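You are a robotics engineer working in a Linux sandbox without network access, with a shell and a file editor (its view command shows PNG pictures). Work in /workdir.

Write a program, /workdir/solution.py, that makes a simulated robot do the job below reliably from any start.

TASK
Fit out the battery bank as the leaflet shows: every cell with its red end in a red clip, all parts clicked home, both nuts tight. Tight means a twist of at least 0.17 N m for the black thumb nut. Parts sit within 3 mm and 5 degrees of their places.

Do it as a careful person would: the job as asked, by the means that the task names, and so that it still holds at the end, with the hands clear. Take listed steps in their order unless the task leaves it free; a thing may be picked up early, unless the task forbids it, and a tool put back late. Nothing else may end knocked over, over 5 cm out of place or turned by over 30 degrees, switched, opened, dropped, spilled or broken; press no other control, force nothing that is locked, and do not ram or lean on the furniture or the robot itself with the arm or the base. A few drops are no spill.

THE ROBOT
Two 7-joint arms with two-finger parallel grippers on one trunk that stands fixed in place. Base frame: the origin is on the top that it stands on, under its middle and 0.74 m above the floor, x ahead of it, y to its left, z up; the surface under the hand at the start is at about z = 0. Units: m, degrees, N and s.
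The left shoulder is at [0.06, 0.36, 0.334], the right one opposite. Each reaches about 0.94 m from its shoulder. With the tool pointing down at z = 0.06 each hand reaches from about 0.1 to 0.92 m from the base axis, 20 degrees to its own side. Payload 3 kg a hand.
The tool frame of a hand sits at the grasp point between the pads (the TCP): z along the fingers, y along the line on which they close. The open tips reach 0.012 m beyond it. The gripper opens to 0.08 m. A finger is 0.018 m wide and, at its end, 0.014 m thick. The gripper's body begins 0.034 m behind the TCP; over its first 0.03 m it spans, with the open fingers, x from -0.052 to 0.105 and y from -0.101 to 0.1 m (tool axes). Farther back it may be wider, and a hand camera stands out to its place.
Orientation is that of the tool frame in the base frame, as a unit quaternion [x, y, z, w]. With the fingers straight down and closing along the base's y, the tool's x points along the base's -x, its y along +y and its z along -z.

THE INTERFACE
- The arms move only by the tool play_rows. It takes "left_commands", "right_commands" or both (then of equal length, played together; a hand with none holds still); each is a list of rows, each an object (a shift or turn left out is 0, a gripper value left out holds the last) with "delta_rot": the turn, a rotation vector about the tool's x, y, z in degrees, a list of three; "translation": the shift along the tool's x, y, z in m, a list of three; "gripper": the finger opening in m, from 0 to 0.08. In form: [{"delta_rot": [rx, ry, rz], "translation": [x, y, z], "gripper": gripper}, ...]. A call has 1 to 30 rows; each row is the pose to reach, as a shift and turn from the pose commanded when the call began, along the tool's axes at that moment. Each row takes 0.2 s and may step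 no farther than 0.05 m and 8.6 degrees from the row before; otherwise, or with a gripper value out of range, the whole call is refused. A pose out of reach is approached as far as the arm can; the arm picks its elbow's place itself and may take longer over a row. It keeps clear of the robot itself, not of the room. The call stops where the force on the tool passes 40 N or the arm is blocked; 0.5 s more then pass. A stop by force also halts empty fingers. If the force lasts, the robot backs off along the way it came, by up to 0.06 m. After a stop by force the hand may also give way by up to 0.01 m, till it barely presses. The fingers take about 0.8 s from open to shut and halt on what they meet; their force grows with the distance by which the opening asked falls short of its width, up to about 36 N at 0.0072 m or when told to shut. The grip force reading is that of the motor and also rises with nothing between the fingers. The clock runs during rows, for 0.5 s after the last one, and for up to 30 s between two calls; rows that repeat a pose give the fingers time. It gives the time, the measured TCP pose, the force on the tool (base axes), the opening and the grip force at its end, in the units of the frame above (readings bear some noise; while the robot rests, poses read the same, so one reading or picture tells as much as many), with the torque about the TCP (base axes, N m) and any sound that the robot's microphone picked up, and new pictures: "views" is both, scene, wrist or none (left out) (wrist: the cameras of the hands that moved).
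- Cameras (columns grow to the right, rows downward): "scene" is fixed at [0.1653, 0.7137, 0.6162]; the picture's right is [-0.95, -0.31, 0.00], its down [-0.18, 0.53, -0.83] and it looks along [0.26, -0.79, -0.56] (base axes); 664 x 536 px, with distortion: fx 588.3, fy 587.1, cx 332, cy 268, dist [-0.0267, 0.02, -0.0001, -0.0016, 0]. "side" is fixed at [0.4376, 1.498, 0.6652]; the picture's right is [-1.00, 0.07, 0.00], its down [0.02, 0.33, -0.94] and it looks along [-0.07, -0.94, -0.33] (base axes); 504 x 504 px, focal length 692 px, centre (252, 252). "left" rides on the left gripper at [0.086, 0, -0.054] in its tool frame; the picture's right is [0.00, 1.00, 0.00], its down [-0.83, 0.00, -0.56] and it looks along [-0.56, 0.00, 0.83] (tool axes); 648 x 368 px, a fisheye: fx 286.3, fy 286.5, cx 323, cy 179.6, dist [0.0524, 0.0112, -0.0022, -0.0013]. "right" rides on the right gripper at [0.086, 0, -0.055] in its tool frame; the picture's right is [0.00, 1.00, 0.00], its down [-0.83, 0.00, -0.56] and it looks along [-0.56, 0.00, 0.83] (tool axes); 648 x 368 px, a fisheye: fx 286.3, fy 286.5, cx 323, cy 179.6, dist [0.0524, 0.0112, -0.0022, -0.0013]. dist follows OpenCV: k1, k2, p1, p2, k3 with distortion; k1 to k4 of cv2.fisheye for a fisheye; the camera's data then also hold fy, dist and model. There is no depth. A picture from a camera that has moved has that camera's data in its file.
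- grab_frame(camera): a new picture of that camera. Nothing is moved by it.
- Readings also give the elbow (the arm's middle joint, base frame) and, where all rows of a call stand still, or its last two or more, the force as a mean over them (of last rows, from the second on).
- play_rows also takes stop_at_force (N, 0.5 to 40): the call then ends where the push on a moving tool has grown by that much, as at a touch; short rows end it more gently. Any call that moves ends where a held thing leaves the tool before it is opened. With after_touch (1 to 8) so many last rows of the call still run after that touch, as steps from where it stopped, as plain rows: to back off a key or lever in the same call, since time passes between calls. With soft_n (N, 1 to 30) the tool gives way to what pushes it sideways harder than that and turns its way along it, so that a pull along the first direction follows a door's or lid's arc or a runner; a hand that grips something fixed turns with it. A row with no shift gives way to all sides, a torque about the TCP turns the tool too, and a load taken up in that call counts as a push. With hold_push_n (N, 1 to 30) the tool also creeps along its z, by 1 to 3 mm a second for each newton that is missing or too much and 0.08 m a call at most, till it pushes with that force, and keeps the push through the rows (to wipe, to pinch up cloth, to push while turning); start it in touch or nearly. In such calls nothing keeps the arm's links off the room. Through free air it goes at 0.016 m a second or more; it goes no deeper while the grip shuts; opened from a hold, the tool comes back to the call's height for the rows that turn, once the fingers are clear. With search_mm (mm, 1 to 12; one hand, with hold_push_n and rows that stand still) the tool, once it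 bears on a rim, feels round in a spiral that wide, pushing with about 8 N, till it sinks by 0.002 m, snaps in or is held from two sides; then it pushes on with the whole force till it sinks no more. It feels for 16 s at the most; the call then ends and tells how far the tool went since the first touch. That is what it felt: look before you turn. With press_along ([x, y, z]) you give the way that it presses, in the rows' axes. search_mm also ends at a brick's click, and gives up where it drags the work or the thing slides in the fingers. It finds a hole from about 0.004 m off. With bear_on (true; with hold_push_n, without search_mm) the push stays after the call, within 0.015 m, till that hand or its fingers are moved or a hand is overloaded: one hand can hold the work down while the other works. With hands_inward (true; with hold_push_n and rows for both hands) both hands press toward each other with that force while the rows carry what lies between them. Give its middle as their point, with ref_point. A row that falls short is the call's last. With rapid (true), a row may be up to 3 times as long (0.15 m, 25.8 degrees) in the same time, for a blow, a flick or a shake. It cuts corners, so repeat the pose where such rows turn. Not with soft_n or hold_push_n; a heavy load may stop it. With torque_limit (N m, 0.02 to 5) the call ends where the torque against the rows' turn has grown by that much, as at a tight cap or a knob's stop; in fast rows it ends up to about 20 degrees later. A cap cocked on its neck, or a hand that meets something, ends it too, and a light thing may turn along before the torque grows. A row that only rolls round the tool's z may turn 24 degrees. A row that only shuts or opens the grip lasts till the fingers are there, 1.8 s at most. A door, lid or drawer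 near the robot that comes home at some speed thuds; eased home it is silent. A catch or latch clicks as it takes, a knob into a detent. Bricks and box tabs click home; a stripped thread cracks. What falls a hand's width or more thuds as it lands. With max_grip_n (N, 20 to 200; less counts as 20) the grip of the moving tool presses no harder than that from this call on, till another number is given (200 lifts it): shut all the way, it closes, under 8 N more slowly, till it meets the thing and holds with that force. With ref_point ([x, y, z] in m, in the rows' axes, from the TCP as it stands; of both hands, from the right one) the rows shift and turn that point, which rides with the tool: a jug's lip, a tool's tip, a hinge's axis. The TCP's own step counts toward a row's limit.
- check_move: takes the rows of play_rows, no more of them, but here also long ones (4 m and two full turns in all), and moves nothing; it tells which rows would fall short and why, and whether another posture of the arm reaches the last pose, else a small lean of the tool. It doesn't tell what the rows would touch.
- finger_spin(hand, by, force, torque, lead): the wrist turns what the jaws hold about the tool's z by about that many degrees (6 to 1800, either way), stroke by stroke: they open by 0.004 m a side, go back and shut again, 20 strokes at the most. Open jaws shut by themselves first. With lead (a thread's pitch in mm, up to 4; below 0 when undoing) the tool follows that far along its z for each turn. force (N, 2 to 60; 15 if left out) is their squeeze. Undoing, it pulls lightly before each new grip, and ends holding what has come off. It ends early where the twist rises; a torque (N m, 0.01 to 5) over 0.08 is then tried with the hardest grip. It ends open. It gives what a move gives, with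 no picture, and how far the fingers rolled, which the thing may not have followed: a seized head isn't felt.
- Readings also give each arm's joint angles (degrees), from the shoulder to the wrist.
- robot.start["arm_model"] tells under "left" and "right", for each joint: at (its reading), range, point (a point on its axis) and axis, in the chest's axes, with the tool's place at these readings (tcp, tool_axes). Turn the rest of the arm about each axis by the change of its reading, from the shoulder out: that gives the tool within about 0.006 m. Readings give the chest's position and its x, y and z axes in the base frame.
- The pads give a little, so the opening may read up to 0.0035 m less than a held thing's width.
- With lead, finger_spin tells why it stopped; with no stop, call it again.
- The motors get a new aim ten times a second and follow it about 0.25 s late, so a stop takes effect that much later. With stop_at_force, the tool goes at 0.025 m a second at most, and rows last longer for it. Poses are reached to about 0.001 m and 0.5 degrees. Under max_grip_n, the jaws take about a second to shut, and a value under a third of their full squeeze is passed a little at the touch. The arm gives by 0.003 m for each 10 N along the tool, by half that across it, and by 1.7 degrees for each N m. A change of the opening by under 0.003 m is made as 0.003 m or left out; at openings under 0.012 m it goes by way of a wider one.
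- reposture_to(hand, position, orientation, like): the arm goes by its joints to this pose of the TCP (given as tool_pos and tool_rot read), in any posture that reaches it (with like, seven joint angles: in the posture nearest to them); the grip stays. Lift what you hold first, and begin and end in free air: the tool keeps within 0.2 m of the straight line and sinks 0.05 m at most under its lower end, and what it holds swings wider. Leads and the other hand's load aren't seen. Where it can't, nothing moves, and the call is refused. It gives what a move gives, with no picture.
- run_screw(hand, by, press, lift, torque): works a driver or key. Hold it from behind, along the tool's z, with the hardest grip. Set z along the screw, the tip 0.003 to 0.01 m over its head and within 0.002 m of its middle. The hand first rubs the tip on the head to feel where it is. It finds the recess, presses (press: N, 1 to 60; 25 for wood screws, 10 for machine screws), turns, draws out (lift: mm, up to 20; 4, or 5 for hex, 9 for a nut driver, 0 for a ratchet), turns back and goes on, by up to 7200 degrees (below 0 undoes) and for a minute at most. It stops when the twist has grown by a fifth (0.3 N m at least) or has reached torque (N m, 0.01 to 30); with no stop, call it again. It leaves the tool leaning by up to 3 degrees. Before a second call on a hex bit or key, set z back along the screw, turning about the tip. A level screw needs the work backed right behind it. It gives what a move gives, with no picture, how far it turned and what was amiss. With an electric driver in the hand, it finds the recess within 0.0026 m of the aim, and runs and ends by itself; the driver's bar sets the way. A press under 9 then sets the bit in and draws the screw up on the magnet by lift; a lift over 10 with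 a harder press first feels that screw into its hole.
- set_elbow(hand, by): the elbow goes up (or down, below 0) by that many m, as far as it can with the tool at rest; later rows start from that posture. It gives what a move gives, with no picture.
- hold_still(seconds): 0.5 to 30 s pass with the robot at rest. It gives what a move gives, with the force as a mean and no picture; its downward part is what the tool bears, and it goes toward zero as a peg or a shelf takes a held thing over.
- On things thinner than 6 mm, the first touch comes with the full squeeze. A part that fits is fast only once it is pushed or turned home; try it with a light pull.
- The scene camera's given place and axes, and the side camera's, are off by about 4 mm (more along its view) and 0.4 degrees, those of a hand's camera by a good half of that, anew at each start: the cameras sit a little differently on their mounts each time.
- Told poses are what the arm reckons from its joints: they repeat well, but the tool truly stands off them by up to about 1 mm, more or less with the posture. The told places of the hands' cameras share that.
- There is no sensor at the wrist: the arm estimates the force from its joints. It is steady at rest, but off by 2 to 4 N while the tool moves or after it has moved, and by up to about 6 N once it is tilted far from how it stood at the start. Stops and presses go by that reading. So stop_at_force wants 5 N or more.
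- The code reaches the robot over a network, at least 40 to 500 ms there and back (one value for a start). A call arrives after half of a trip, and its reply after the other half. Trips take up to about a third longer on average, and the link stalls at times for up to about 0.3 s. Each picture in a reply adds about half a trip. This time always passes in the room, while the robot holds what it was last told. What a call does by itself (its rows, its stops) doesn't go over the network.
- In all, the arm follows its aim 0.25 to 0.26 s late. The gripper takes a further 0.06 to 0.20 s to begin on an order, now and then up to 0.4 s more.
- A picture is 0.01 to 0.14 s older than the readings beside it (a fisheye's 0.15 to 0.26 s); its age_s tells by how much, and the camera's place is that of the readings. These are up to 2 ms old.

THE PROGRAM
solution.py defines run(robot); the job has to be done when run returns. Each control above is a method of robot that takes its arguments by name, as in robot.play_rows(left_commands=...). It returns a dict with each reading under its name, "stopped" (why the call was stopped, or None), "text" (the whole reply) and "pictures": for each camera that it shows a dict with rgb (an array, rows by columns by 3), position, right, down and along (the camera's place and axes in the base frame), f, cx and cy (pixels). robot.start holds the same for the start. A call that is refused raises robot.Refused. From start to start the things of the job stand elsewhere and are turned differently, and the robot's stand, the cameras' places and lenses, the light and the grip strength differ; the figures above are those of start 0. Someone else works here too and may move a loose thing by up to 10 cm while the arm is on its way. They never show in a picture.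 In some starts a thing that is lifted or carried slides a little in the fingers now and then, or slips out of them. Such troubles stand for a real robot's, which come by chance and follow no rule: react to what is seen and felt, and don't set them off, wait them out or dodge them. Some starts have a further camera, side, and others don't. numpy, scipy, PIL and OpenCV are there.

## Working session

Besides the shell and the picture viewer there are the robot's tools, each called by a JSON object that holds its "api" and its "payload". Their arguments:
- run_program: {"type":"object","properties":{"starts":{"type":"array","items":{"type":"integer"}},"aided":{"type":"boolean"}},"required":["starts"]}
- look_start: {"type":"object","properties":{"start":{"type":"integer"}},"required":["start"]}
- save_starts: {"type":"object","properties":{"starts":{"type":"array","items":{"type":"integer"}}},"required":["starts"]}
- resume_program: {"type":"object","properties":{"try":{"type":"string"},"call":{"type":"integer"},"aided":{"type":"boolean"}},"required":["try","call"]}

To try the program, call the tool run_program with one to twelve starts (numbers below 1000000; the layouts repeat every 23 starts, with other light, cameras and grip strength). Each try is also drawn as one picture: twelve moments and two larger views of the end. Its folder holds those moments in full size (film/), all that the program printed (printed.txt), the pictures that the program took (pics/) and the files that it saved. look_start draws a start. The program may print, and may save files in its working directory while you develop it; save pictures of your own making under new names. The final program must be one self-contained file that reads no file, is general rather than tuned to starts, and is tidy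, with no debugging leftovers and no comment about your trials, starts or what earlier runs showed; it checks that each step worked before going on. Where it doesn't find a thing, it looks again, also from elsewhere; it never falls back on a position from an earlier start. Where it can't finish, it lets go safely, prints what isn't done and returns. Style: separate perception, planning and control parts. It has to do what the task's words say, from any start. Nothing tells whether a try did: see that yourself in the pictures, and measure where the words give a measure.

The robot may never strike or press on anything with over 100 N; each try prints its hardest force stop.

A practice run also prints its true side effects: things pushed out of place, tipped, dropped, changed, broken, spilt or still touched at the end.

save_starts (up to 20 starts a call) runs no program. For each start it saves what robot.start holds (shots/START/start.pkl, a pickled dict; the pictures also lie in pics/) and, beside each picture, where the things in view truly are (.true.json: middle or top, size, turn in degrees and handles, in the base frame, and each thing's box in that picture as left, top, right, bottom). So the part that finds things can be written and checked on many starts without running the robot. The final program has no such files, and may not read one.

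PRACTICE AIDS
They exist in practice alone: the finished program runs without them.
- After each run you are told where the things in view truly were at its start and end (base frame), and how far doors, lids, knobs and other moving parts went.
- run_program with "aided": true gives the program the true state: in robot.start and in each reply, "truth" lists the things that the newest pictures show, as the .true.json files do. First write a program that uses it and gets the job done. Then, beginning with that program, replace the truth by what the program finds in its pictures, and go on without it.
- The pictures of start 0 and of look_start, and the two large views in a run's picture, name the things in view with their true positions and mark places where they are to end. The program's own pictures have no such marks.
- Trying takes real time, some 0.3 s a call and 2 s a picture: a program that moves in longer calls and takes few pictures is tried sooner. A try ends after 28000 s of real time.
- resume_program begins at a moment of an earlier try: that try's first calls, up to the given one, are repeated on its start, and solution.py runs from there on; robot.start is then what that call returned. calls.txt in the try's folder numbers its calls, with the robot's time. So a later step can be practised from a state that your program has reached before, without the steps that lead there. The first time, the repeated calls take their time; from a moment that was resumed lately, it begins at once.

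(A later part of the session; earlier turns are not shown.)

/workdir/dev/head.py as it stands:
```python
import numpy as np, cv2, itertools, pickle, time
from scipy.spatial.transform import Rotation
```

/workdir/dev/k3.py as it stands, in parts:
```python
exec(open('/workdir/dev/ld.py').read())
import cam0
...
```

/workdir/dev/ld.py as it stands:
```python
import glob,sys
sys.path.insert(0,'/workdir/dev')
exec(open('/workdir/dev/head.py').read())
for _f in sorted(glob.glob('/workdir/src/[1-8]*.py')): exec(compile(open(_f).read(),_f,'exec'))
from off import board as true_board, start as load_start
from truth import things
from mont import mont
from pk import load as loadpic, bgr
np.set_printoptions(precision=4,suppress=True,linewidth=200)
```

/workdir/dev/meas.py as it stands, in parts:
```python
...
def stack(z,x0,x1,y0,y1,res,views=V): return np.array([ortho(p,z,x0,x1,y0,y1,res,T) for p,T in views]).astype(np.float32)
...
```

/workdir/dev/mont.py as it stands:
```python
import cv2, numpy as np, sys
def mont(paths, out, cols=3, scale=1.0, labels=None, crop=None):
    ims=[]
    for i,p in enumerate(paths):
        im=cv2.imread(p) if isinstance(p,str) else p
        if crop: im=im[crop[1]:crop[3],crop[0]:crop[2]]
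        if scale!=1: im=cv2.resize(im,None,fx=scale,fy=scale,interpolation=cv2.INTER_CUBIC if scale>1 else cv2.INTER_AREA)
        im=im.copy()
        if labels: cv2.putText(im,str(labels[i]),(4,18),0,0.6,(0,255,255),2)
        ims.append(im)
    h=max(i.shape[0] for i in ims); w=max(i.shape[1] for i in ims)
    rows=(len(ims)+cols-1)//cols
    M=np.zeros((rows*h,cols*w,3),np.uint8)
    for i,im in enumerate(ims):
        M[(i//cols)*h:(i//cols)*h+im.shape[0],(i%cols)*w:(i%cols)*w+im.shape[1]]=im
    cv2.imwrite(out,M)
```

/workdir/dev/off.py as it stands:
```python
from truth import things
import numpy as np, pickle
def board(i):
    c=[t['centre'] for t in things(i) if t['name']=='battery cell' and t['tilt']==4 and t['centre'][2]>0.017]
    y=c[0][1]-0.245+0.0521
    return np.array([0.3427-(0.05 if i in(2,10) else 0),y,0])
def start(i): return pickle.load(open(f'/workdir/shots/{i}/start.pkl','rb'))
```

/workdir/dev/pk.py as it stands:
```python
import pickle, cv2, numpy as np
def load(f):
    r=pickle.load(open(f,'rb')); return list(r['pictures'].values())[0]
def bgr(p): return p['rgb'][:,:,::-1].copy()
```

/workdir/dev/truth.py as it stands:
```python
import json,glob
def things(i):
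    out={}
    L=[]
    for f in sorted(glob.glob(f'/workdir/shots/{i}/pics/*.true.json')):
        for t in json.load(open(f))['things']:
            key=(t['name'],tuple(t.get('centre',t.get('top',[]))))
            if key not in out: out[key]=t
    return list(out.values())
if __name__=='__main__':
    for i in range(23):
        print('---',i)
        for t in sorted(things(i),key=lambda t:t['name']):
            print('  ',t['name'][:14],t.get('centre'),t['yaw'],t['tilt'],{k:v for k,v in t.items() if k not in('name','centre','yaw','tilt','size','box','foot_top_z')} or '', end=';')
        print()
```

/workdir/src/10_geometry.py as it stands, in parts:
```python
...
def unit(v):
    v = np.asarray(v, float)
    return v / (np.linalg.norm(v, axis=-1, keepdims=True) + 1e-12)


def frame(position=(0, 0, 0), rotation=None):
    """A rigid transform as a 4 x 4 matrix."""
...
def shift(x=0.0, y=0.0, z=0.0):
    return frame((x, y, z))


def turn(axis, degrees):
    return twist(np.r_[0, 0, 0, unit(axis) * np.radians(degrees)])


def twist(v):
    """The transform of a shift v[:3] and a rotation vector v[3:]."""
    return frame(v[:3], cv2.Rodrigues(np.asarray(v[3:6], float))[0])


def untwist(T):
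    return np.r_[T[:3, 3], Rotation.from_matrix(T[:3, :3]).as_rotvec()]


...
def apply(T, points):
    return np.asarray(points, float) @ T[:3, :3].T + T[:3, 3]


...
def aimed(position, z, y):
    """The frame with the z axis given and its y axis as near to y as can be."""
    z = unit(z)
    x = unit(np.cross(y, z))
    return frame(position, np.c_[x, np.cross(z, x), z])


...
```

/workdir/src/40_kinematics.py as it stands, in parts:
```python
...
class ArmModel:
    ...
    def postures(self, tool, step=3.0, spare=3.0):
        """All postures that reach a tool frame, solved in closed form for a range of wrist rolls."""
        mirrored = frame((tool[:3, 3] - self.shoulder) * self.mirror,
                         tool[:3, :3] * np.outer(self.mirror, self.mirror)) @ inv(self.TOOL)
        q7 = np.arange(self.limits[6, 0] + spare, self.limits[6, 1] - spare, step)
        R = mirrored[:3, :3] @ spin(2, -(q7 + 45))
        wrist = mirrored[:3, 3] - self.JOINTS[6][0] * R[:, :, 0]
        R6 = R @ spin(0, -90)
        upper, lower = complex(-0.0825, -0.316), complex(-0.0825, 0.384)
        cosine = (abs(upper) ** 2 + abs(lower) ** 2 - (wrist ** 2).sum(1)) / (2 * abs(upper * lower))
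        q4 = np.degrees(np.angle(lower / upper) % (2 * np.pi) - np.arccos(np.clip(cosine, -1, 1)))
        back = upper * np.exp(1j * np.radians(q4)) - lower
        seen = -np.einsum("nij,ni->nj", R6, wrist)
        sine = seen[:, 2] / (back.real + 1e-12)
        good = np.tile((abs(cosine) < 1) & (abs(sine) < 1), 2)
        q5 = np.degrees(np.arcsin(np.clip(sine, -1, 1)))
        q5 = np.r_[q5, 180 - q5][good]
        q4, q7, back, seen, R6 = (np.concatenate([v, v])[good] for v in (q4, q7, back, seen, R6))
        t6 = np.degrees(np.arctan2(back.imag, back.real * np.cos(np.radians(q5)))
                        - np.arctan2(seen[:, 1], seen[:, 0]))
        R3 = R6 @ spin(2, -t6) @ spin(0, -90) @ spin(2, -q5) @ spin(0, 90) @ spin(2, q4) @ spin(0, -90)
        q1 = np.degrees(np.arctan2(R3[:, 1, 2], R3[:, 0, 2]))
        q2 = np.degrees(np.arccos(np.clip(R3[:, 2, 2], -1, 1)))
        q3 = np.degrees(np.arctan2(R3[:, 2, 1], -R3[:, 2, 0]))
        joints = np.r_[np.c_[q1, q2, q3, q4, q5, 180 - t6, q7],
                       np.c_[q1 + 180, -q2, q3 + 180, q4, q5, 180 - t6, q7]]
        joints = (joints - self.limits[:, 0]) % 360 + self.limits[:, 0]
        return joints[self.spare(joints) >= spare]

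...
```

View /workdir/view/a.png

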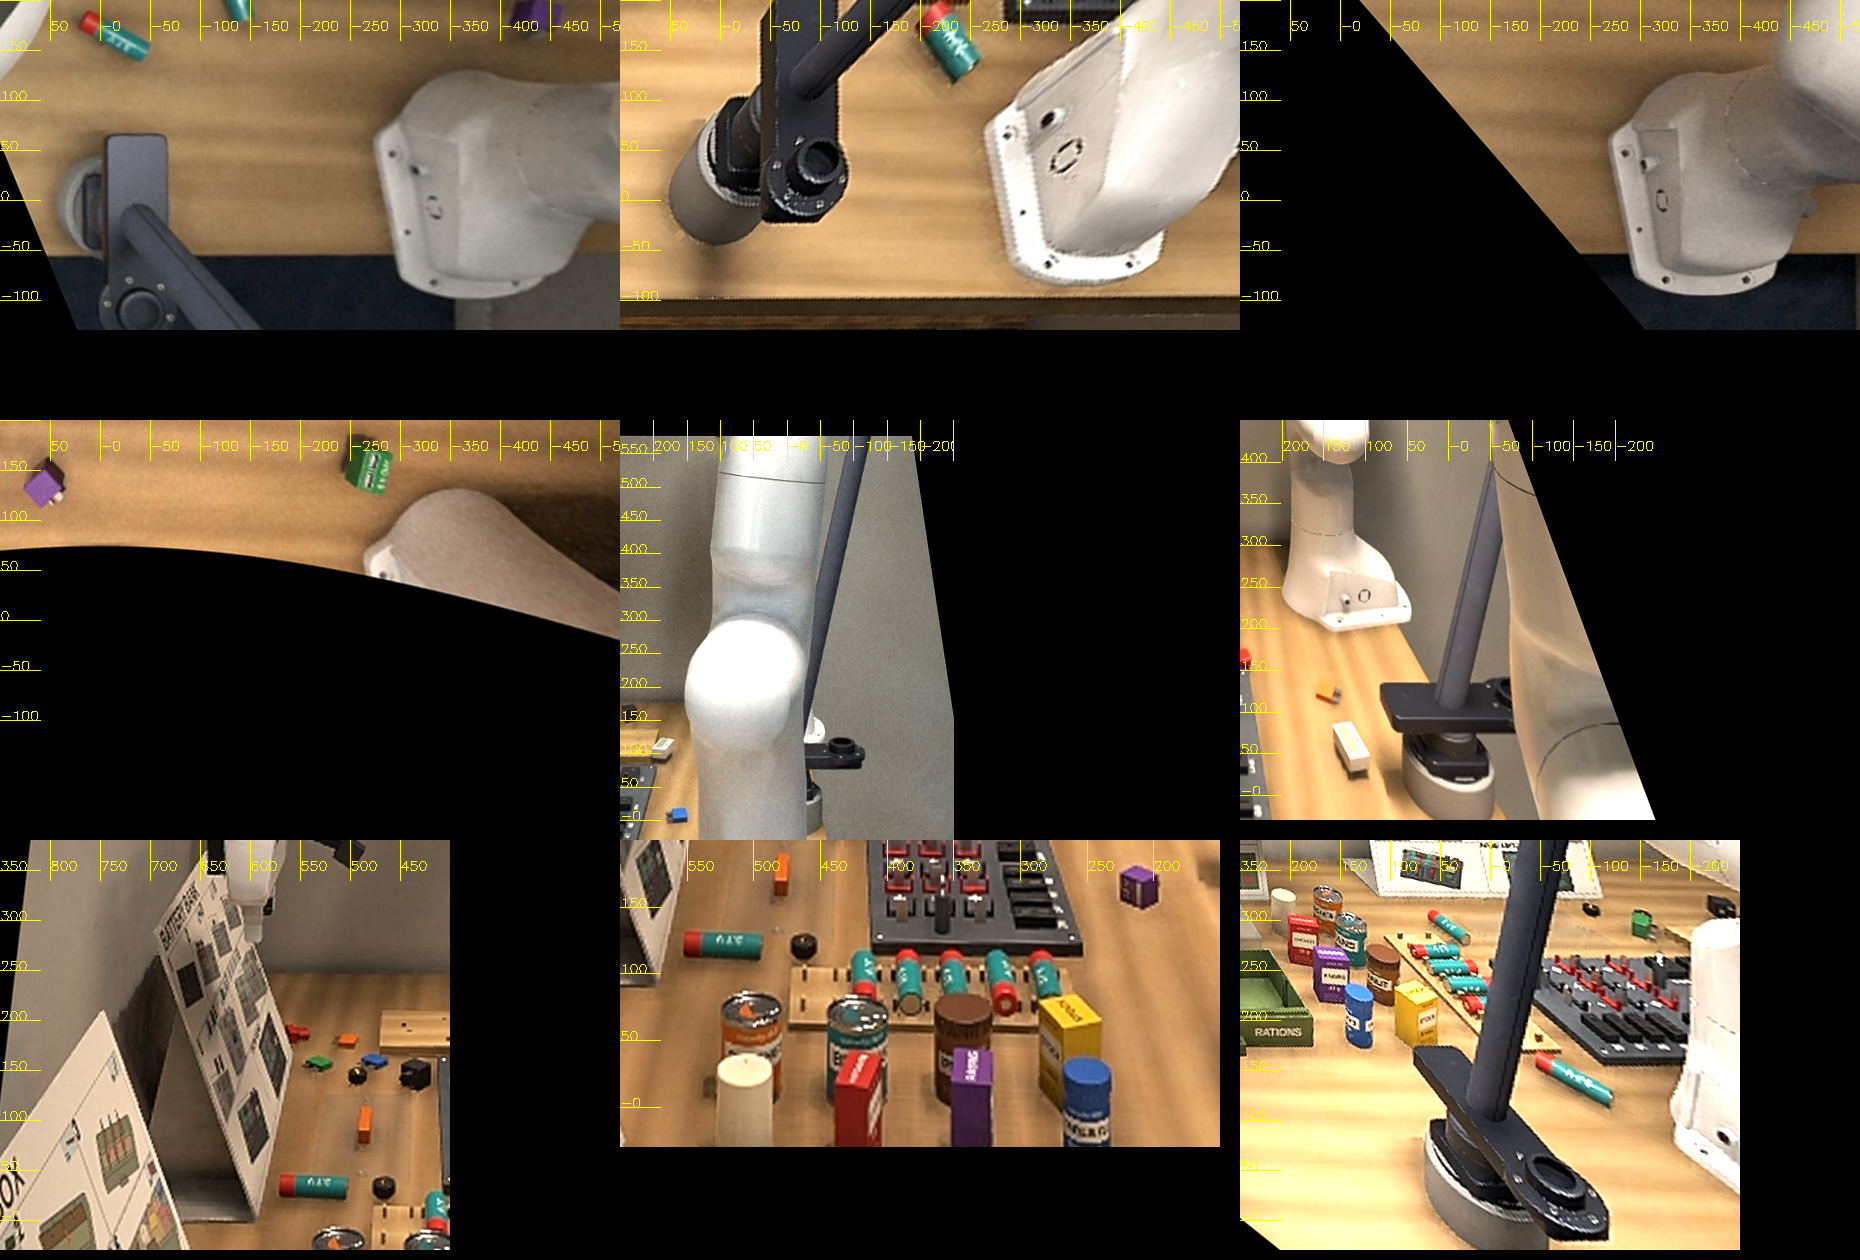

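View /workdir/view/b.png

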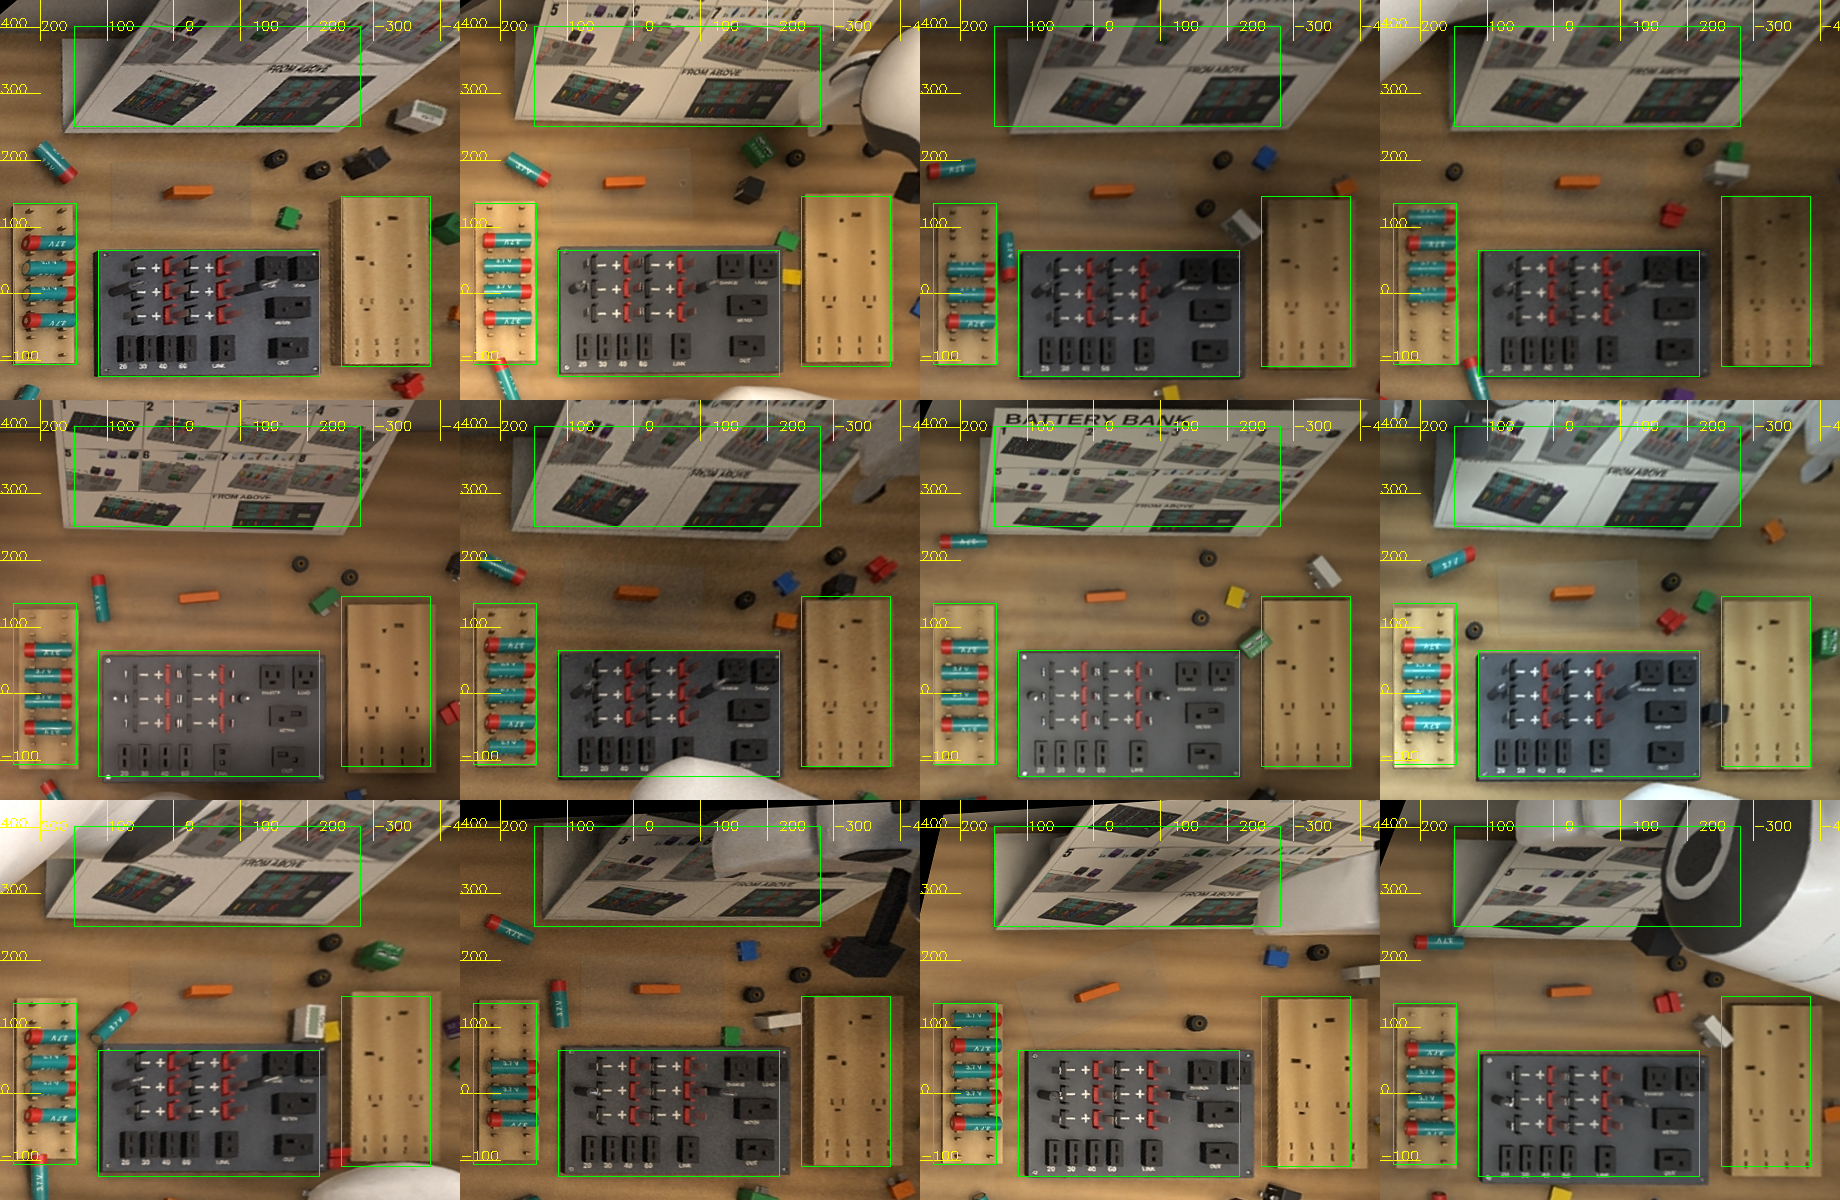

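```bash
cd /workdir
cat > src/20_shapes.py <<'E'
# ======================================================================================
# Shapes
# ======================================================================================

class Solid:
    """A convex prism (sizes in mm): a ring of corners drawn out along one axis, its edges rounded off."""

    def __init__(self, ring, centre, length, axis, tag, rounding=0.0):
        n = len(ring)
        self.tag, self.rounding, self.smooth = tag, rounding * MM, n > 4
        half = length / 2 - rounding
        order = np.roll([0, 1, 2], axis - 2)
        self.corners = (np.r_[np.c_[ring, np.full(n, -half)], np.c_[ring, np.full(n, half)]][:, order]
                        + centre) * MM
        sides = unit(np.roll(ring, -1, 0) - ring) @ np.array([[0, -1], [1, 0]])
        self.normals = np.r_[np.c_[sides, np.zeros(n)], [-EZ, EZ]][:, order]
        self.offsets = (self.corners @ self.normals.T).max(0) + self.rounding
        # Each edge: its two corners, then the face on its left and on its right as seen from outside.
        self.edges = np.array([row for i in range(n) for row in (
            (i, (i + 1) % n, i, n), (i, i + n, (i - 1) % n, i), (i + n, (i + 1) % n + n, n + 1, i))])
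        self.low = self.corners.min(0) - self.rounding
        self.high = self.corners.max(0) + self.rounding


def block(centre, size, tag="body", rounding=0.0):
    x, y = np.array(size[:2]) / 2 - rounding
    return Solid(np.array([(x, y), (-x, y), (-x, -y), (x, -y)]), centre, size[2], 2, tag, rounding)


def rod(centre, diameter, length, axis=2, tag="body", sides=24, rounding=0.0):
    a = np.linspace(0, 2 * np.pi, sides, endpoint=False)
    radius = (diameter / 2 - rounding) * 2 / (1 + np.cos(np.pi / sides))
    return Solid(np.c_[np.cos(a), np.sin(a)] * radius, centre, length, axis, tag, rounding)


class Shape:
    """Solids that make up one rigid thing, with sample points along their edges."""

    def __init__(self, solids, spacing=1.5):
        self.solids = list(solids)
        self.normals = np.concatenate([s.normals for s in self.solids])
        self.offsets = np.concatenate([s.offsets for s in self.solids])
        self.first = np.cumsum([0] + [len(s.normals) for s in self.solids[:-1]])
        self.corners = np.concatenate([s.corners for s in self.solids])
        self.padding = np.concatenate([np.full(len(s.corners), s.rounding) for s in self.solids])
        rows = []
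        for index, s in enumerate(self.solids):
            for a, b, left, right in s.edges:
                span = s.corners[b] - s.corners[a]
                length = np.linalg.norm(span)
                sharp = s.normals[left] @ s.normals[right] < 0.5
                if length < 1.2 * MM and not s.smooth:
                    continue
                count = max(1, int(round(length / (spacing * MM))))
                rows += [np.r_[s.corners[a] + span * (k + 0.5) / count, span / length, s.normals[left],
                               s.normals[right], s.rounding, sharp, index] for k in range(count)]
        rows = np.array(rows)
        self.points, self.tangents, self.left, self.right = (rows[:, k:k + 3] for k in (0, 3, 6, 9))
        self.rounding, self.sharp, self.owner = rows[:, 12], rows[:, 13] > 0, rows[:, 14].astype(int)
        self.tags = np.array([s.tag for s in self.solids])[self.owner]

    def hides(self, points, eye):
        """For each point and solid: whether the solid lies between the point and the eye."""
        near = points @ self.normals.T - self.offsets
        far = self.normals @ eye - self.offsets
        cross = near / (near - far + 1e-15)
        enter = np.where(near > 0, np.where(far > 0, 2.0, cross), 0.0)
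        leave = np.where((near <= 0) & (far > 0), cross, 1.0)
        return np.maximum.reduceat(enter, self.first, 1) < np.minimum.reduceat(leave, self.first, 1)

    def visible_edges(self, eye):
        """Edge samples in sight of an eye (shape frame): index, point, outward normal, is-outline."""
        sight = eye - self.points
        left, right = (self.left * sight).sum(1) > 0, (self.right * sight).sum(1) > 0
        outline = left != right
        index = np.flatnonzero(outline | (left & right & self.sharp))
        sight, outline = unit(sight[index]), outline[index]
        outward = unit(np.cross(self.tangents[index], sight))
        between = unit(self.left[index] + self.right[index])
        outward[(outward * between).sum(1) < 0] *= -1
        points = self.points[index] + self.rounding[index, None] * np.where(outline[:, None], outward, between)
        hidden = self.hides(points + sight * 0.4 * MM, eye)
        hidden[np.arange(len(index)), self.owner[index]] = False
        free = ~hidden.any(1)
        return index[free], points[free], outward[free], outline[free]

    def lowest(self, pose):
        """The height of the lowest point at this pose."""
        return (apply(pose, self.corners)[:, 2] - self.padding).min()

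    def boxes(self, pose, tags=None):
        """Bounding boxes of the solids at this pose."""
        return [box(pose, s.low, s.high) for s in self.solids
                if (s.tag in tags if tags else s.tag != "print")]


def box(pose, low, high):
    """An oriented box as a 5 x 3 array: its three axes, its centre and its half sizes."""
    low, high = np.asarray(low, float), np.asarray(high, float)
    return np.r_[pose[:3, :3].T, [apply(pose, (low + high) / 2)], [(high - low) / 2]]


def box_mm(pose, x, y, z):
    return box(pose, *(np.array([x, y, z]).T * MM))
E
cat > src/30_camera.py <<'E'
# ======================================================================================
# Perception: pictures
# ======================================================================================

class View:
    """A picture with the camera that took it."""

    def __init__(self, picture, correction=np.eye(4)):
        self.rgb = np.asarray(picture["rgb"], np.float32)
        self.height, self.width = self.rgb.shape[:2]
        self.focal = np.array([picture["f"], picture.get("fy", picture["f"])])
        self.centre = np.array([picture["cx"], picture["cy"]])
        self.fisheye = picture.get("model") == "fisheye"
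        self.dist = np.asarray(picture.get("dist", np.zeros(5)), float)
        u, _, v = np.linalg.svd(np.c_[picture["right"], picture["down"], picture["along"]])
        self.told = frame(picture["position"], u @ v)
        self.pose = self.told @ correction
        self.blockers = []
        self.cache = {}

    @property
    def eye(self):
        return self.pose[:3, 3]

    def project(self, points, pose=None):
        pose = self.pose if pose is None else pose
        c = (np.asarray(points, float) - pose[:3, 3]) @ pose[:3, :3]
        k = self.dist
        if self.fisheye:
            r = np.hypot(c[..., 0], c[..., 1]) + 1e-12
            angle = np.minimum(np.arctan2(r, c[..., 2]), 1.5)
            a2 = angle * angle
            plane = c[..., :2] * (angle * (1 + a2 * (k[0] + a2 * (k[1] + a2 * (k[2] + a2 * k[3])))) / r)[..., None]
        else:
            plane = c[..., :2] / np.maximum(c[..., 2:], 1e-3)
            r2 = np.minimum((plane ** 2).sum(-1, keepdims=True), 1.5)
            plane = plane * (1 + r2 * (k[0] + r2 * k[1]) + 2 * plane @ k[[3, 2]][:, None]) + r2 * k[[3, 2]]
        return plane * self.focal + self.centre

    def rays(self, pixels):
        """Unit directions (base frame) of a hand camera's pixels."""
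        plane = (np.asarray(pixels, float) - self.centre) / self.focal
        r = np.linalg.norm(plane, axis=-1, keepdims=True) + 1e-12
        angle, k = r, self.dist
        for _ in range(6):
            a2 = angle * angle
            angle = r / (1 + a2 * (k[0] + a2 * (k[1] + a2 * (k[2] + a2 * k[3]))))
        return np.concatenate([plane / r * np.sin(angle), np.cos(angle)], -1) @ self.pose[:3, :3].T

    def on_level(self, pixels, height):
        """Where the rays of these pixels meet a level plane."""
        rays = self.rays(pixels)
        return self.eye + rays * (height - self.eye[2]) / np.minimum(rays[..., 2:], -1e-3)

    def inside(self, pixels, border=3):
        within = ((pixels >= border) & (pixels < np.array([self.width, self.height]) - 1 - border)).all(-1)
        return within & (np.linalg.norm(pixels - self.centre, axis=-1) < 0.49 * self.width if self.fisheye else True)

    def sees(self, points):
        """Which points are in the picture and behind none of the known things."""
        free = self.inside(self.project(points))
        for shape, pose in self.blockers:
            back = inv(pose)
            free &= ~shape.hides(apply(back, points), apply(back, self.eye)).any(1)
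        return free

    def sample(self, pixels, image=None):
        image = self.rgb if image is None else image
        flat = pixels.reshape(-1, 2).astype(np.float32)
        grid = np.r_[flat, np.zeros((-len(flat) % 1024, 2), np.float32)].reshape(-1, 1024, 2)
        values = cv2.remap(image, grid, None, cv2.INTER_LINEAR, borderMode=cv2.BORDER_REPLICATE)
        return values.reshape((-1,) + image.shape[2:])[:len(flat)].reshape(pixels.shape[:-1] + image.shape[2:])

    def plan(self, pose, xs, ys, height, image=None):
        """The picture laid out on a level grid of the given frame, and where it is valid."""
        grid = np.stack(np.broadcast_arrays(xs[:, None], ys[None, :], height), -1)
        pixels = self.project(apply(pose, grid))
        return self.sample(pixels, image), self.inside(pixels)

    def paint(self, shape, pose, mask=None, tags=None):
        """Adds the pixels that a shape covers to a mask."""
        mask = np.zeros((self.height, self.width), np.uint8) if mask is None else mask
        steps = np.linspace(0, 1, 6)[:, None, None]
        for s in shape.solids:
            if tags is None or s.tag in tags:
                middle = (s.low + s.high) / 2
                corners = s.corners + np.sign(s.corners - middle) * s.rounding * 0.7
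                points = corners[s.edges[:, 0]] * steps + corners[s.edges[:, 1]] * (1 - steps)
                pixels = self.project(apply(pose, points.reshape(-1, 3)))
                cv2.fillConvexPoly(mask, cv2.convexHull(np.round(pixels * 8).astype(np.int32)), 1, shift=3)
        return mask

    def gradients(self):
        """The colour gradients (along columns, along rows) and the level that a true edge exceeds."""
        if "gradients" not in self.cache:
            soft = cv2.GaussianBlur(self.rgb, (0, 0), 0.8)
            gx, gy = (cv2.Scharr(soft, -1, a, b, scale=1 / 32) for a, b in ((1, 0), (0, 1)))
            grain = np.percentile(np.linalg.norm(gx, axis=2)[40:-40, 80:-80], 40)
            level = 1.7 * grain + 0.018 * cv2.blur(soft.mean(2), (7, 7))
            self.cache["gradients"] = gx, gy, level.astype(np.float32)
        return self.cache["gradients"]
E
cat > src/32_fit.py <<'E'
# ======================================================================================
# Perception: fitting shapes to pictures
# ======================================================================================

def edge_samples(view, shape, pose, tags=None):
    """The shape's edges as this view should show them: index, point, pixel, pixel normal, is-outline."""
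    index, points, outward, outline = shape.visible_edges(apply(inv(pose), view.eye))
    placed = apply(pose, points)
    keep = view.sees(placed) & (np.isin(shape.tags[index], tags) if tags else True)
    index, points, outward, outline, placed = (v[keep] for v in (index, points, outward, outline, placed))
    pixels = view.project(placed)
    along = view.project(placed + shape.tangents[index] @ pose[:3, :3].T * 1e-4) - pixels
    normals = unit(along[:, ::-1] * [1, -1])
    out = view.project(placed + outward @ pose[:3, :3].T * 1e-4) - pixels
    normals[(normals * out).sum(1) < 0] *= -1
    return index, points, pixels, normals, outline


def edge_strength(view, pixels, normals, offsets):
    """How clear an edge runs across each normal at each offset, as a multiple of the picture's grain."""
    gx, gy, level = view.gradients()
    along = normals[:, ::-1] * [1, -1]
    spots = (pixels[:, None, None] + offsets[None, :, None, None] * normals[:, None, None]
             + np.array([-1.0, 0.0, 1.0])[None, None, :, None] * along[:, None, None])
    x, y = view.sample(spots, gx).mean(2), view.sample(spots, gy).mean(2)
    across = np.linalg.norm(x * normals[:, None, :1] + y * normals[:, None, 1:], axis=2)
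    lengthwise = np.linalg.norm(x * along[:, None, :1] + y * along[:, None, 1:], axis=2)
    return np.maximum(across - 0.7 * lengthwise, 0) / view.sample(pixels, level)[:, None]


def nearest_edges(view, pixels, normals, reach):
    """The offset along each normal of the likeliest edge within reach, and its weight."""
    offsets = np.arange(-reach - 0.5, reach + 0.6, 0.5)
    strength = edge_strength(view, pixels, normals, offsets)
    before, here, after = strength[:, :-2], strength[:, 1:-1], strength[:, 2:]
    merit = np.where((here >= before) & (here > after) & (here > 0.8),
                     np.log(here + 0.3) * 0.6 + 3 - (offsets[1:-1] / reach) ** 2, 0)
    rows, best = np.arange(len(pixels)), merit.argmax(1)
    a, b, c = before[rows, best], here[rows, best], after[rows, best]
    found = merit[rows, best] > 0
    return (offsets[1:-1][best] + np.where(found, 0.25 * (a - c) / (a - 2 * b + c - 1e-9), 0),
            np.where(found, np.clip(b / 2.5, 0, 1), 0))


def refine(views, shape, pose, reaches=(4, 3, 2, 1.5, 1.5), prior=None, tags=None):
    """Moves the shape till its edges lie on those in the pictures.

    prior(pose) gives further residuals, in standard deviations. Returns the pose and its covariance.
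    """
    nudges = [twist(row) for row in np.eye(6) * 1e-5]
    damping = np.diag(1 / np.array([0.004] * 3 + [0.2] * 3) ** 2)
    normal = damping
    for reach in reaches:
        rows, misses, weights = [np.zeros((0, 6))], [np.zeros(0)], [np.zeros(0)]
        for view in views:
            _, points, pixels, normals, outline = edge_samples(view, shape, pose, tags)
            if len(points):
                offsets, weight = nearest_edges(view, pixels, normals, reach)
                rows.append(np.stack([((view.project(apply(pose @ nudge, points)) - pixels) * normals).sum(1)
                                      for nudge in nudges], 1) / 1e-5)
                misses.append(offsets)
                weights.append(weight * np.where(outline, 1.0, 0.5))
        rows, misses, weights = np.concatenate(rows), np.concatenate(misses), np.concatenate(weights)
        known, slopes = np.zeros(0), np.zeros((0, 6))
        if prior:
            known = prior(pose)
            slopes = np.stack([prior(pose @ nudge) - known for nudge in nudges], 1) / 1e-5
        step = np.zeros(6)
        for _ in range(4):
            w = weights / (1 + ((misses - rows @ step) / (0.35 * reach)) ** 2) / (0.5 * reach) ** 2
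            normal = rows.T @ (rows * w[:, None]) + slopes.T @ slopes + damping
            step = np.linalg.solve(normal, rows.T @ (w * misses) - slopes.T @ known)
        pose = pose @ twist(step)
    return pose, np.linalg.inv(normal)


def support(views, shape, pose, tags=None, outline_only=False):
    """For each edge sample in sight: from -1 (the picture shows no edge there) to 1 (it does)."""
    votes = [np.zeros(0)]
    for view in views:
        _, _, pixels, normals, outline = edge_samples(view, shape, pose, tags)
        if len(pixels):
            strength = edge_strength(view, pixels, normals, np.array([-2.2, -0.7, 0.0, 0.7, 2.2]))
            peak, flank = strength[:, 1:4].max(1), strength[:, [0, 4]].max(1)
            vote = np.clip(np.log(np.maximum(peak - 0.5 * np.maximum(flank - peak, 0), 1e-3) / 1.2) * 1.5, -1, 1)
            votes.append(vote[outline] if outline_only else vote)
    return np.concatenate(votes)


def near_pose(expected, spread):
    """A prior: the pose lies within this spread (x, y, z, then turns, in its own axes) of another."""
    back = inv(expected)
    return lambda pose: untwist(back @ pose) / spread


def covered(view, sums, solid, poses):
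    """For many poses at once: the sum of an evidence map over the pixels that a convex solid covers.

    The map comes summed along its rows, so the area's sum is one along the solid's outline.
    """
    corners = np.einsum("nij,kj->nki", poses[:, :3, :3], solid.corners) + poses[:, None, :3, 3]
    eyes = np.einsum("nij,ni->nj", poses[:, :3, :3], view.eye - poses[:, :3, 3])
    facing = (eyes @ solid.normals.T > solid.offsets).astype(int)
    sense = facing[:, solid.edges[:, 2]] - facing[:, solid.edges[:, 3]]
    which, edge = np.nonzero(sense)
    pixels = view.project(corners)
    a, b = pixels[which, solid.edges[edge, 0]], pixels[which, solid.edges[edge, 1]]
    steps = (np.arange(8)[None, :, None] + 0.5) / 8
    values = view.sample(a[:, None] + (b - a)[:, None] * steps - [0.5, 0], sums).mean(1)
    return np.bincount(which, values * (a - b)[:, 1] * sense[which, edge], len(poses))


def climb(merit, poses, random, rounds, step, swing, level=False):
    """Random hill climbing from many poses at once; level keeps their height and their lean."""
    best = merit(poses)
    tries = 16
    for scale in np.geomspace(1, 0.12, rounds):
        moves = random.normal(size=(len(poses), tries, 6)) * scale * np.array([step] * 3 + [np.radians(swing)] * 3)
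        moves *= random.random(moves.shape) < 0.6
        if level:
            moves[..., 2:5] = 0
        trials = np.repeat(poses[:, None], tries, 1)
        trials[..., :3, 3] += moves[..., :3]
        trials[..., :3, :3] = (Rotation.from_rotvec(moves[..., 3:].reshape(-1, 3)).as_matrix()
                               .reshape(len(poses), tries, 3, 3) @ trials[..., :3, :3])
        merits = merit(trials.reshape(-1, 4, 4)).reshape(len(poses), tries)
        rows, top = np.arange(len(poses)), merits.argmax(1)
        better = merits[rows, top] > best
        poses = np.where(better[:, None, None], trials[rows, top], poses)
        best = np.maximum(best, merits[rows, top])
    order = np.argsort(-best)
    return poses[order], best[order]
E
cat > dev/vis.py <<'E'
def overlay(view,items,centre=None,size=120,scale=4,gain=None):
    """items: list of (shape,pose)"""
    if centre is None: centre=view.project(apply(items[0][1],items[0][0].corners.mean(0)))
    x0,y0=np.round(centre-size/2).astype(int)
    im=cv2.warpAffine(view.rgb[:,:,::-1],np.array([[scale,0,-x0*scale],[0,scale,-y0*scale]],float),(size*scale,size*scale),flags=cv2.INTER_CUBIC)
    g=gain or min(3,200/max(np.percentile(im,97),1))
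    im=np.ascontiguousarray(np.clip(im*g,0,255).astype(np.uint8))
    for shape,pose in items:
        i,_,px,n,o=edge_samples(view,shape,pose)
        for p,oo in zip(px,o):
            q=(p-[x0,y0])*scale
            cv2.circle(im,(int(q[0]*8),int(q[1]*8)),8,(0,255,0) if oo else (255,255,0),-1,cv2.LINE_AA,3)
    return im
E
cat > dev/dims.py <<'E'
exec(open('/workdir/dev/ld.py').read()); exec(open('/workdir/dev/vis.py').read())
D0=pickle.load(open('/workdir/dev/ba_D0.pkl','rb'))
P=[View(loadpic(f'/workdir/runs/006_start0/P{i}.pkl'),twist(D0[0 if i<14 else 1])) for i in range(32)]
def fuse(a=29,b=9,c=22,w=8.5,t=1.6,l=10,r=0.5): return Shape([block((0,0,c/2),(a,b,c),rounding=r)]+[block((x,0,-l/2),(w,t,l),'pin') for x in(-8.5,8.5)])
def relay(a=28,c=26,w=6.3,t=1.6,l=10,r=0.5): return Shape([block((0,0,c/2),(a,a,c),rounding=r)]+[block((4,y,-l/2),(w,t,l),'pin') for y in(-8,8)]+[block((-8,0,-l/2),(t,w,l),'pin')])
def link(a=30,b=16,c=12,d=22,e=12,f=18,w=4,l=10,r=1,r2=3): return Shape([block((0,0,c/2),(a,b,c),rounding=r),block((0,0,c+f/2),(d,e,f),rounding=r2)]+[block((x,0,-l/2),(w,w,l),'pin') for x in(-8,8)])
def meter(a=26,b=48,c=18,r=0.7,lx=3,la=14,lb=40): return Shape([block((0,0,c/2),(a,b,c),rounding=r),block((lx,0,c),(la,lb,0.1),'print')])
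def nut(d=24,h=15,b=9): return Shape([rod((0,0,h/2),d,h),rod((0,0,h),b,0.1,tag='print')])
def cell(d=21,a=52,b=16,r=1): return Shape([rod((0,34-a/2,0),d,a,1,rounding=r),rod((0,34-a-b/2,0),d,b,1,'cap',rounding=r)])
def cover(a=12,b=56,c=18,t=3,r=2): return Shape([block((0,0,t+c/2),(a,b,c),rounding=r)])
def lying(c,pinyaw,mid,up):
    z=-np.array([np.cos(np.radians(pinyaw)),np.sin(np.radians(pinyaw)),0])
    T=aimed(c,z,EZ*up); return T@shift(z=-mid*MM)
jobs={'fuse':(fuse,lying((0.492,-0.172,0.0045),50,6,1),[14,18,20,21]),
 'relay':(relay,lying((0.438,-0.107,0.014),52,8,1),[14,15,16,17]),
 'link':(link,lying((0.601,-0.261,0.008),18,10,1),[22,23,24]),
 'meter':(meter,shift(0.286,-0.182,0.01)@turn(EZ,-92),[25,26,27]),
 'nut':(nut,shift(0.4735,0.164,0),[2,3,4]),
 'cell':(cell,shift(0.54,0.168,0.0105)@turn(EZ,86),[0,1,2]),
 'cover':(cover,shift(0.493,0.03,0),[11,12,13])}
import inspect
ims=[]
for name in sys.argv[1:]:
    f,T,idx=jobs[name]; V=[P[i] for i in idx]
    par={k:float(v.default) for k,v in inspect.signature(f).parameters.items()}
    if name=='nut': T[:2,3]=P[4].on_level(np.array([183+296/1.7,60+(607-408)/1.7]),0.015)[:2]
    if name=='relay':
        c=[refine(V,f(),T@turn(EZ,a),(8,6,4,3,2,1.5))[0] for a in(0,90,180,270)]; sc=[support(V,f(),x).sum() for x in c]; print(sc); T=c[int(np.argmax(sc))]
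    T,_=refine(V,f(),T,(8,6,4,3,2,1.5,1.5))
    for it in range(6):
        S=f(**par); keys=list(par); rows=[];m=[];w=[]
        for vi,v in enumerate(V):
            i,pts,px,n,o=edge_samples(v,S,T); off,wt=nearest_edges(v,px,n,3 if it<3 else 1.5)
            J=[((v.project(apply(T@twist(r),pts))-px)*n).sum(1)/1e-5*1e-3*(1 if k<3 else 30) for k,r in enumerate(np.eye(6)*1e-5)]
            for k in keys:
                S2=f(**{**par,k:par[k]+1e-4}); 
                if len(S2.points)!=len(S.points): S2=f(**{**par,k:par[k]-1e-4}); sg=-1
                else: sg=1
                d=S2.points[i]-S.points[i]+(pts-S.points[i])*((S2.rounding[i]+1e-12)/(S.rounding[i]+1e-12)-1)[:,None]
                J.append(sg*((v.project(apply(T,pts+d))-px)*n).sum(1)/1e-4)
            for vj in range(len(V)): J+= [n[:,0]*(vi==vj),n[:,1]*(vi==vj)]
            rows.append(np.array(J).T); m.append(off); w.append(wt)
        A=np.concatenate(rows); m=np.concatenate(m); w=np.concatenate(w); x=np.zeros(A.shape[1])
        for _ in range(5):
            ww=w/(1+((m-A@x)/0.7)**2); H=A.T@(A*ww[:,None])+np.diag([0.1]*6+[1 if k[0]!='r' else 300 for k in keys]+[3]*(2*len(V))); x=np.linalg.solve(H,A.T@(ww*m))
        T=T@twist(x[:6]*[1e-3,1e-3,1e-3,0.03,0.03,0.03])
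        for k,d in zip(keys,x[6:]): par[k]+=d
    print(name,{k:round(float(v),2) for k,v in par.items()},'low',f(**par).lowest(T),T[:3,3],T[2,:3])
    ims+=[overlay(v,[(f(**par),T)],size=120 if name not in('cell','cover') else 160,scale=4 if name not in('cell','cover') else 3) for v in V]
mont(ims,'/workdir/view/a.png',4)
E
cd dev; time python3 dims.py fuse relay link meter
```

```text
fuse {'a': 28.7, 'b': 8.07, 'c': 21.71, 'w': 8.27, 't': 0.26, 'l': 10.45, 'r': 0.48} low 0.0011221752892126317 [ 0.4952 -0.1666  0.0053] [ 0.0067  1.     -0.0006]
[np.float64(260.9591643578903), np.float64(335.74806144684254), np.float64(657.9827856236162), np.float64(369.46273576835273)]
relay {'a': 27.53, 'c': 25.43, 'w': 6.5, 't': 1.33, 'l': 10.36, 'r': 0.57} low 0.0006793925960538816 [ 0.4425 -0.1004  0.0145] [-0.0021 -0.9999  0.0117]
link {'a': 30.21, 'b': 14.92, 'c': 11.69, 'd': 21.75, 'e': 9.08, 'f': 18.44, 'w': 4.17, 'l': 8.89, 'r': 0.87, 'r2': 2.93} low 0.001011389878525861 [ 0.6096 -0.2563  0.0097] [ 0.0203  0.9954 -0.0936]
meter {'a': 26.03, 'b': 48.08, 'c': 17.22, 'r': 0.82, 'lx': 2.84, 'la': 14.21, 'lb': 40.42} low 0.010986167490395583 [ 0.2857 -0.1813  0.0112] [ 0.0086 -0.005   1.    ]
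real	0m3.678s
user	0m3.684s
sys	0m0.196s
```

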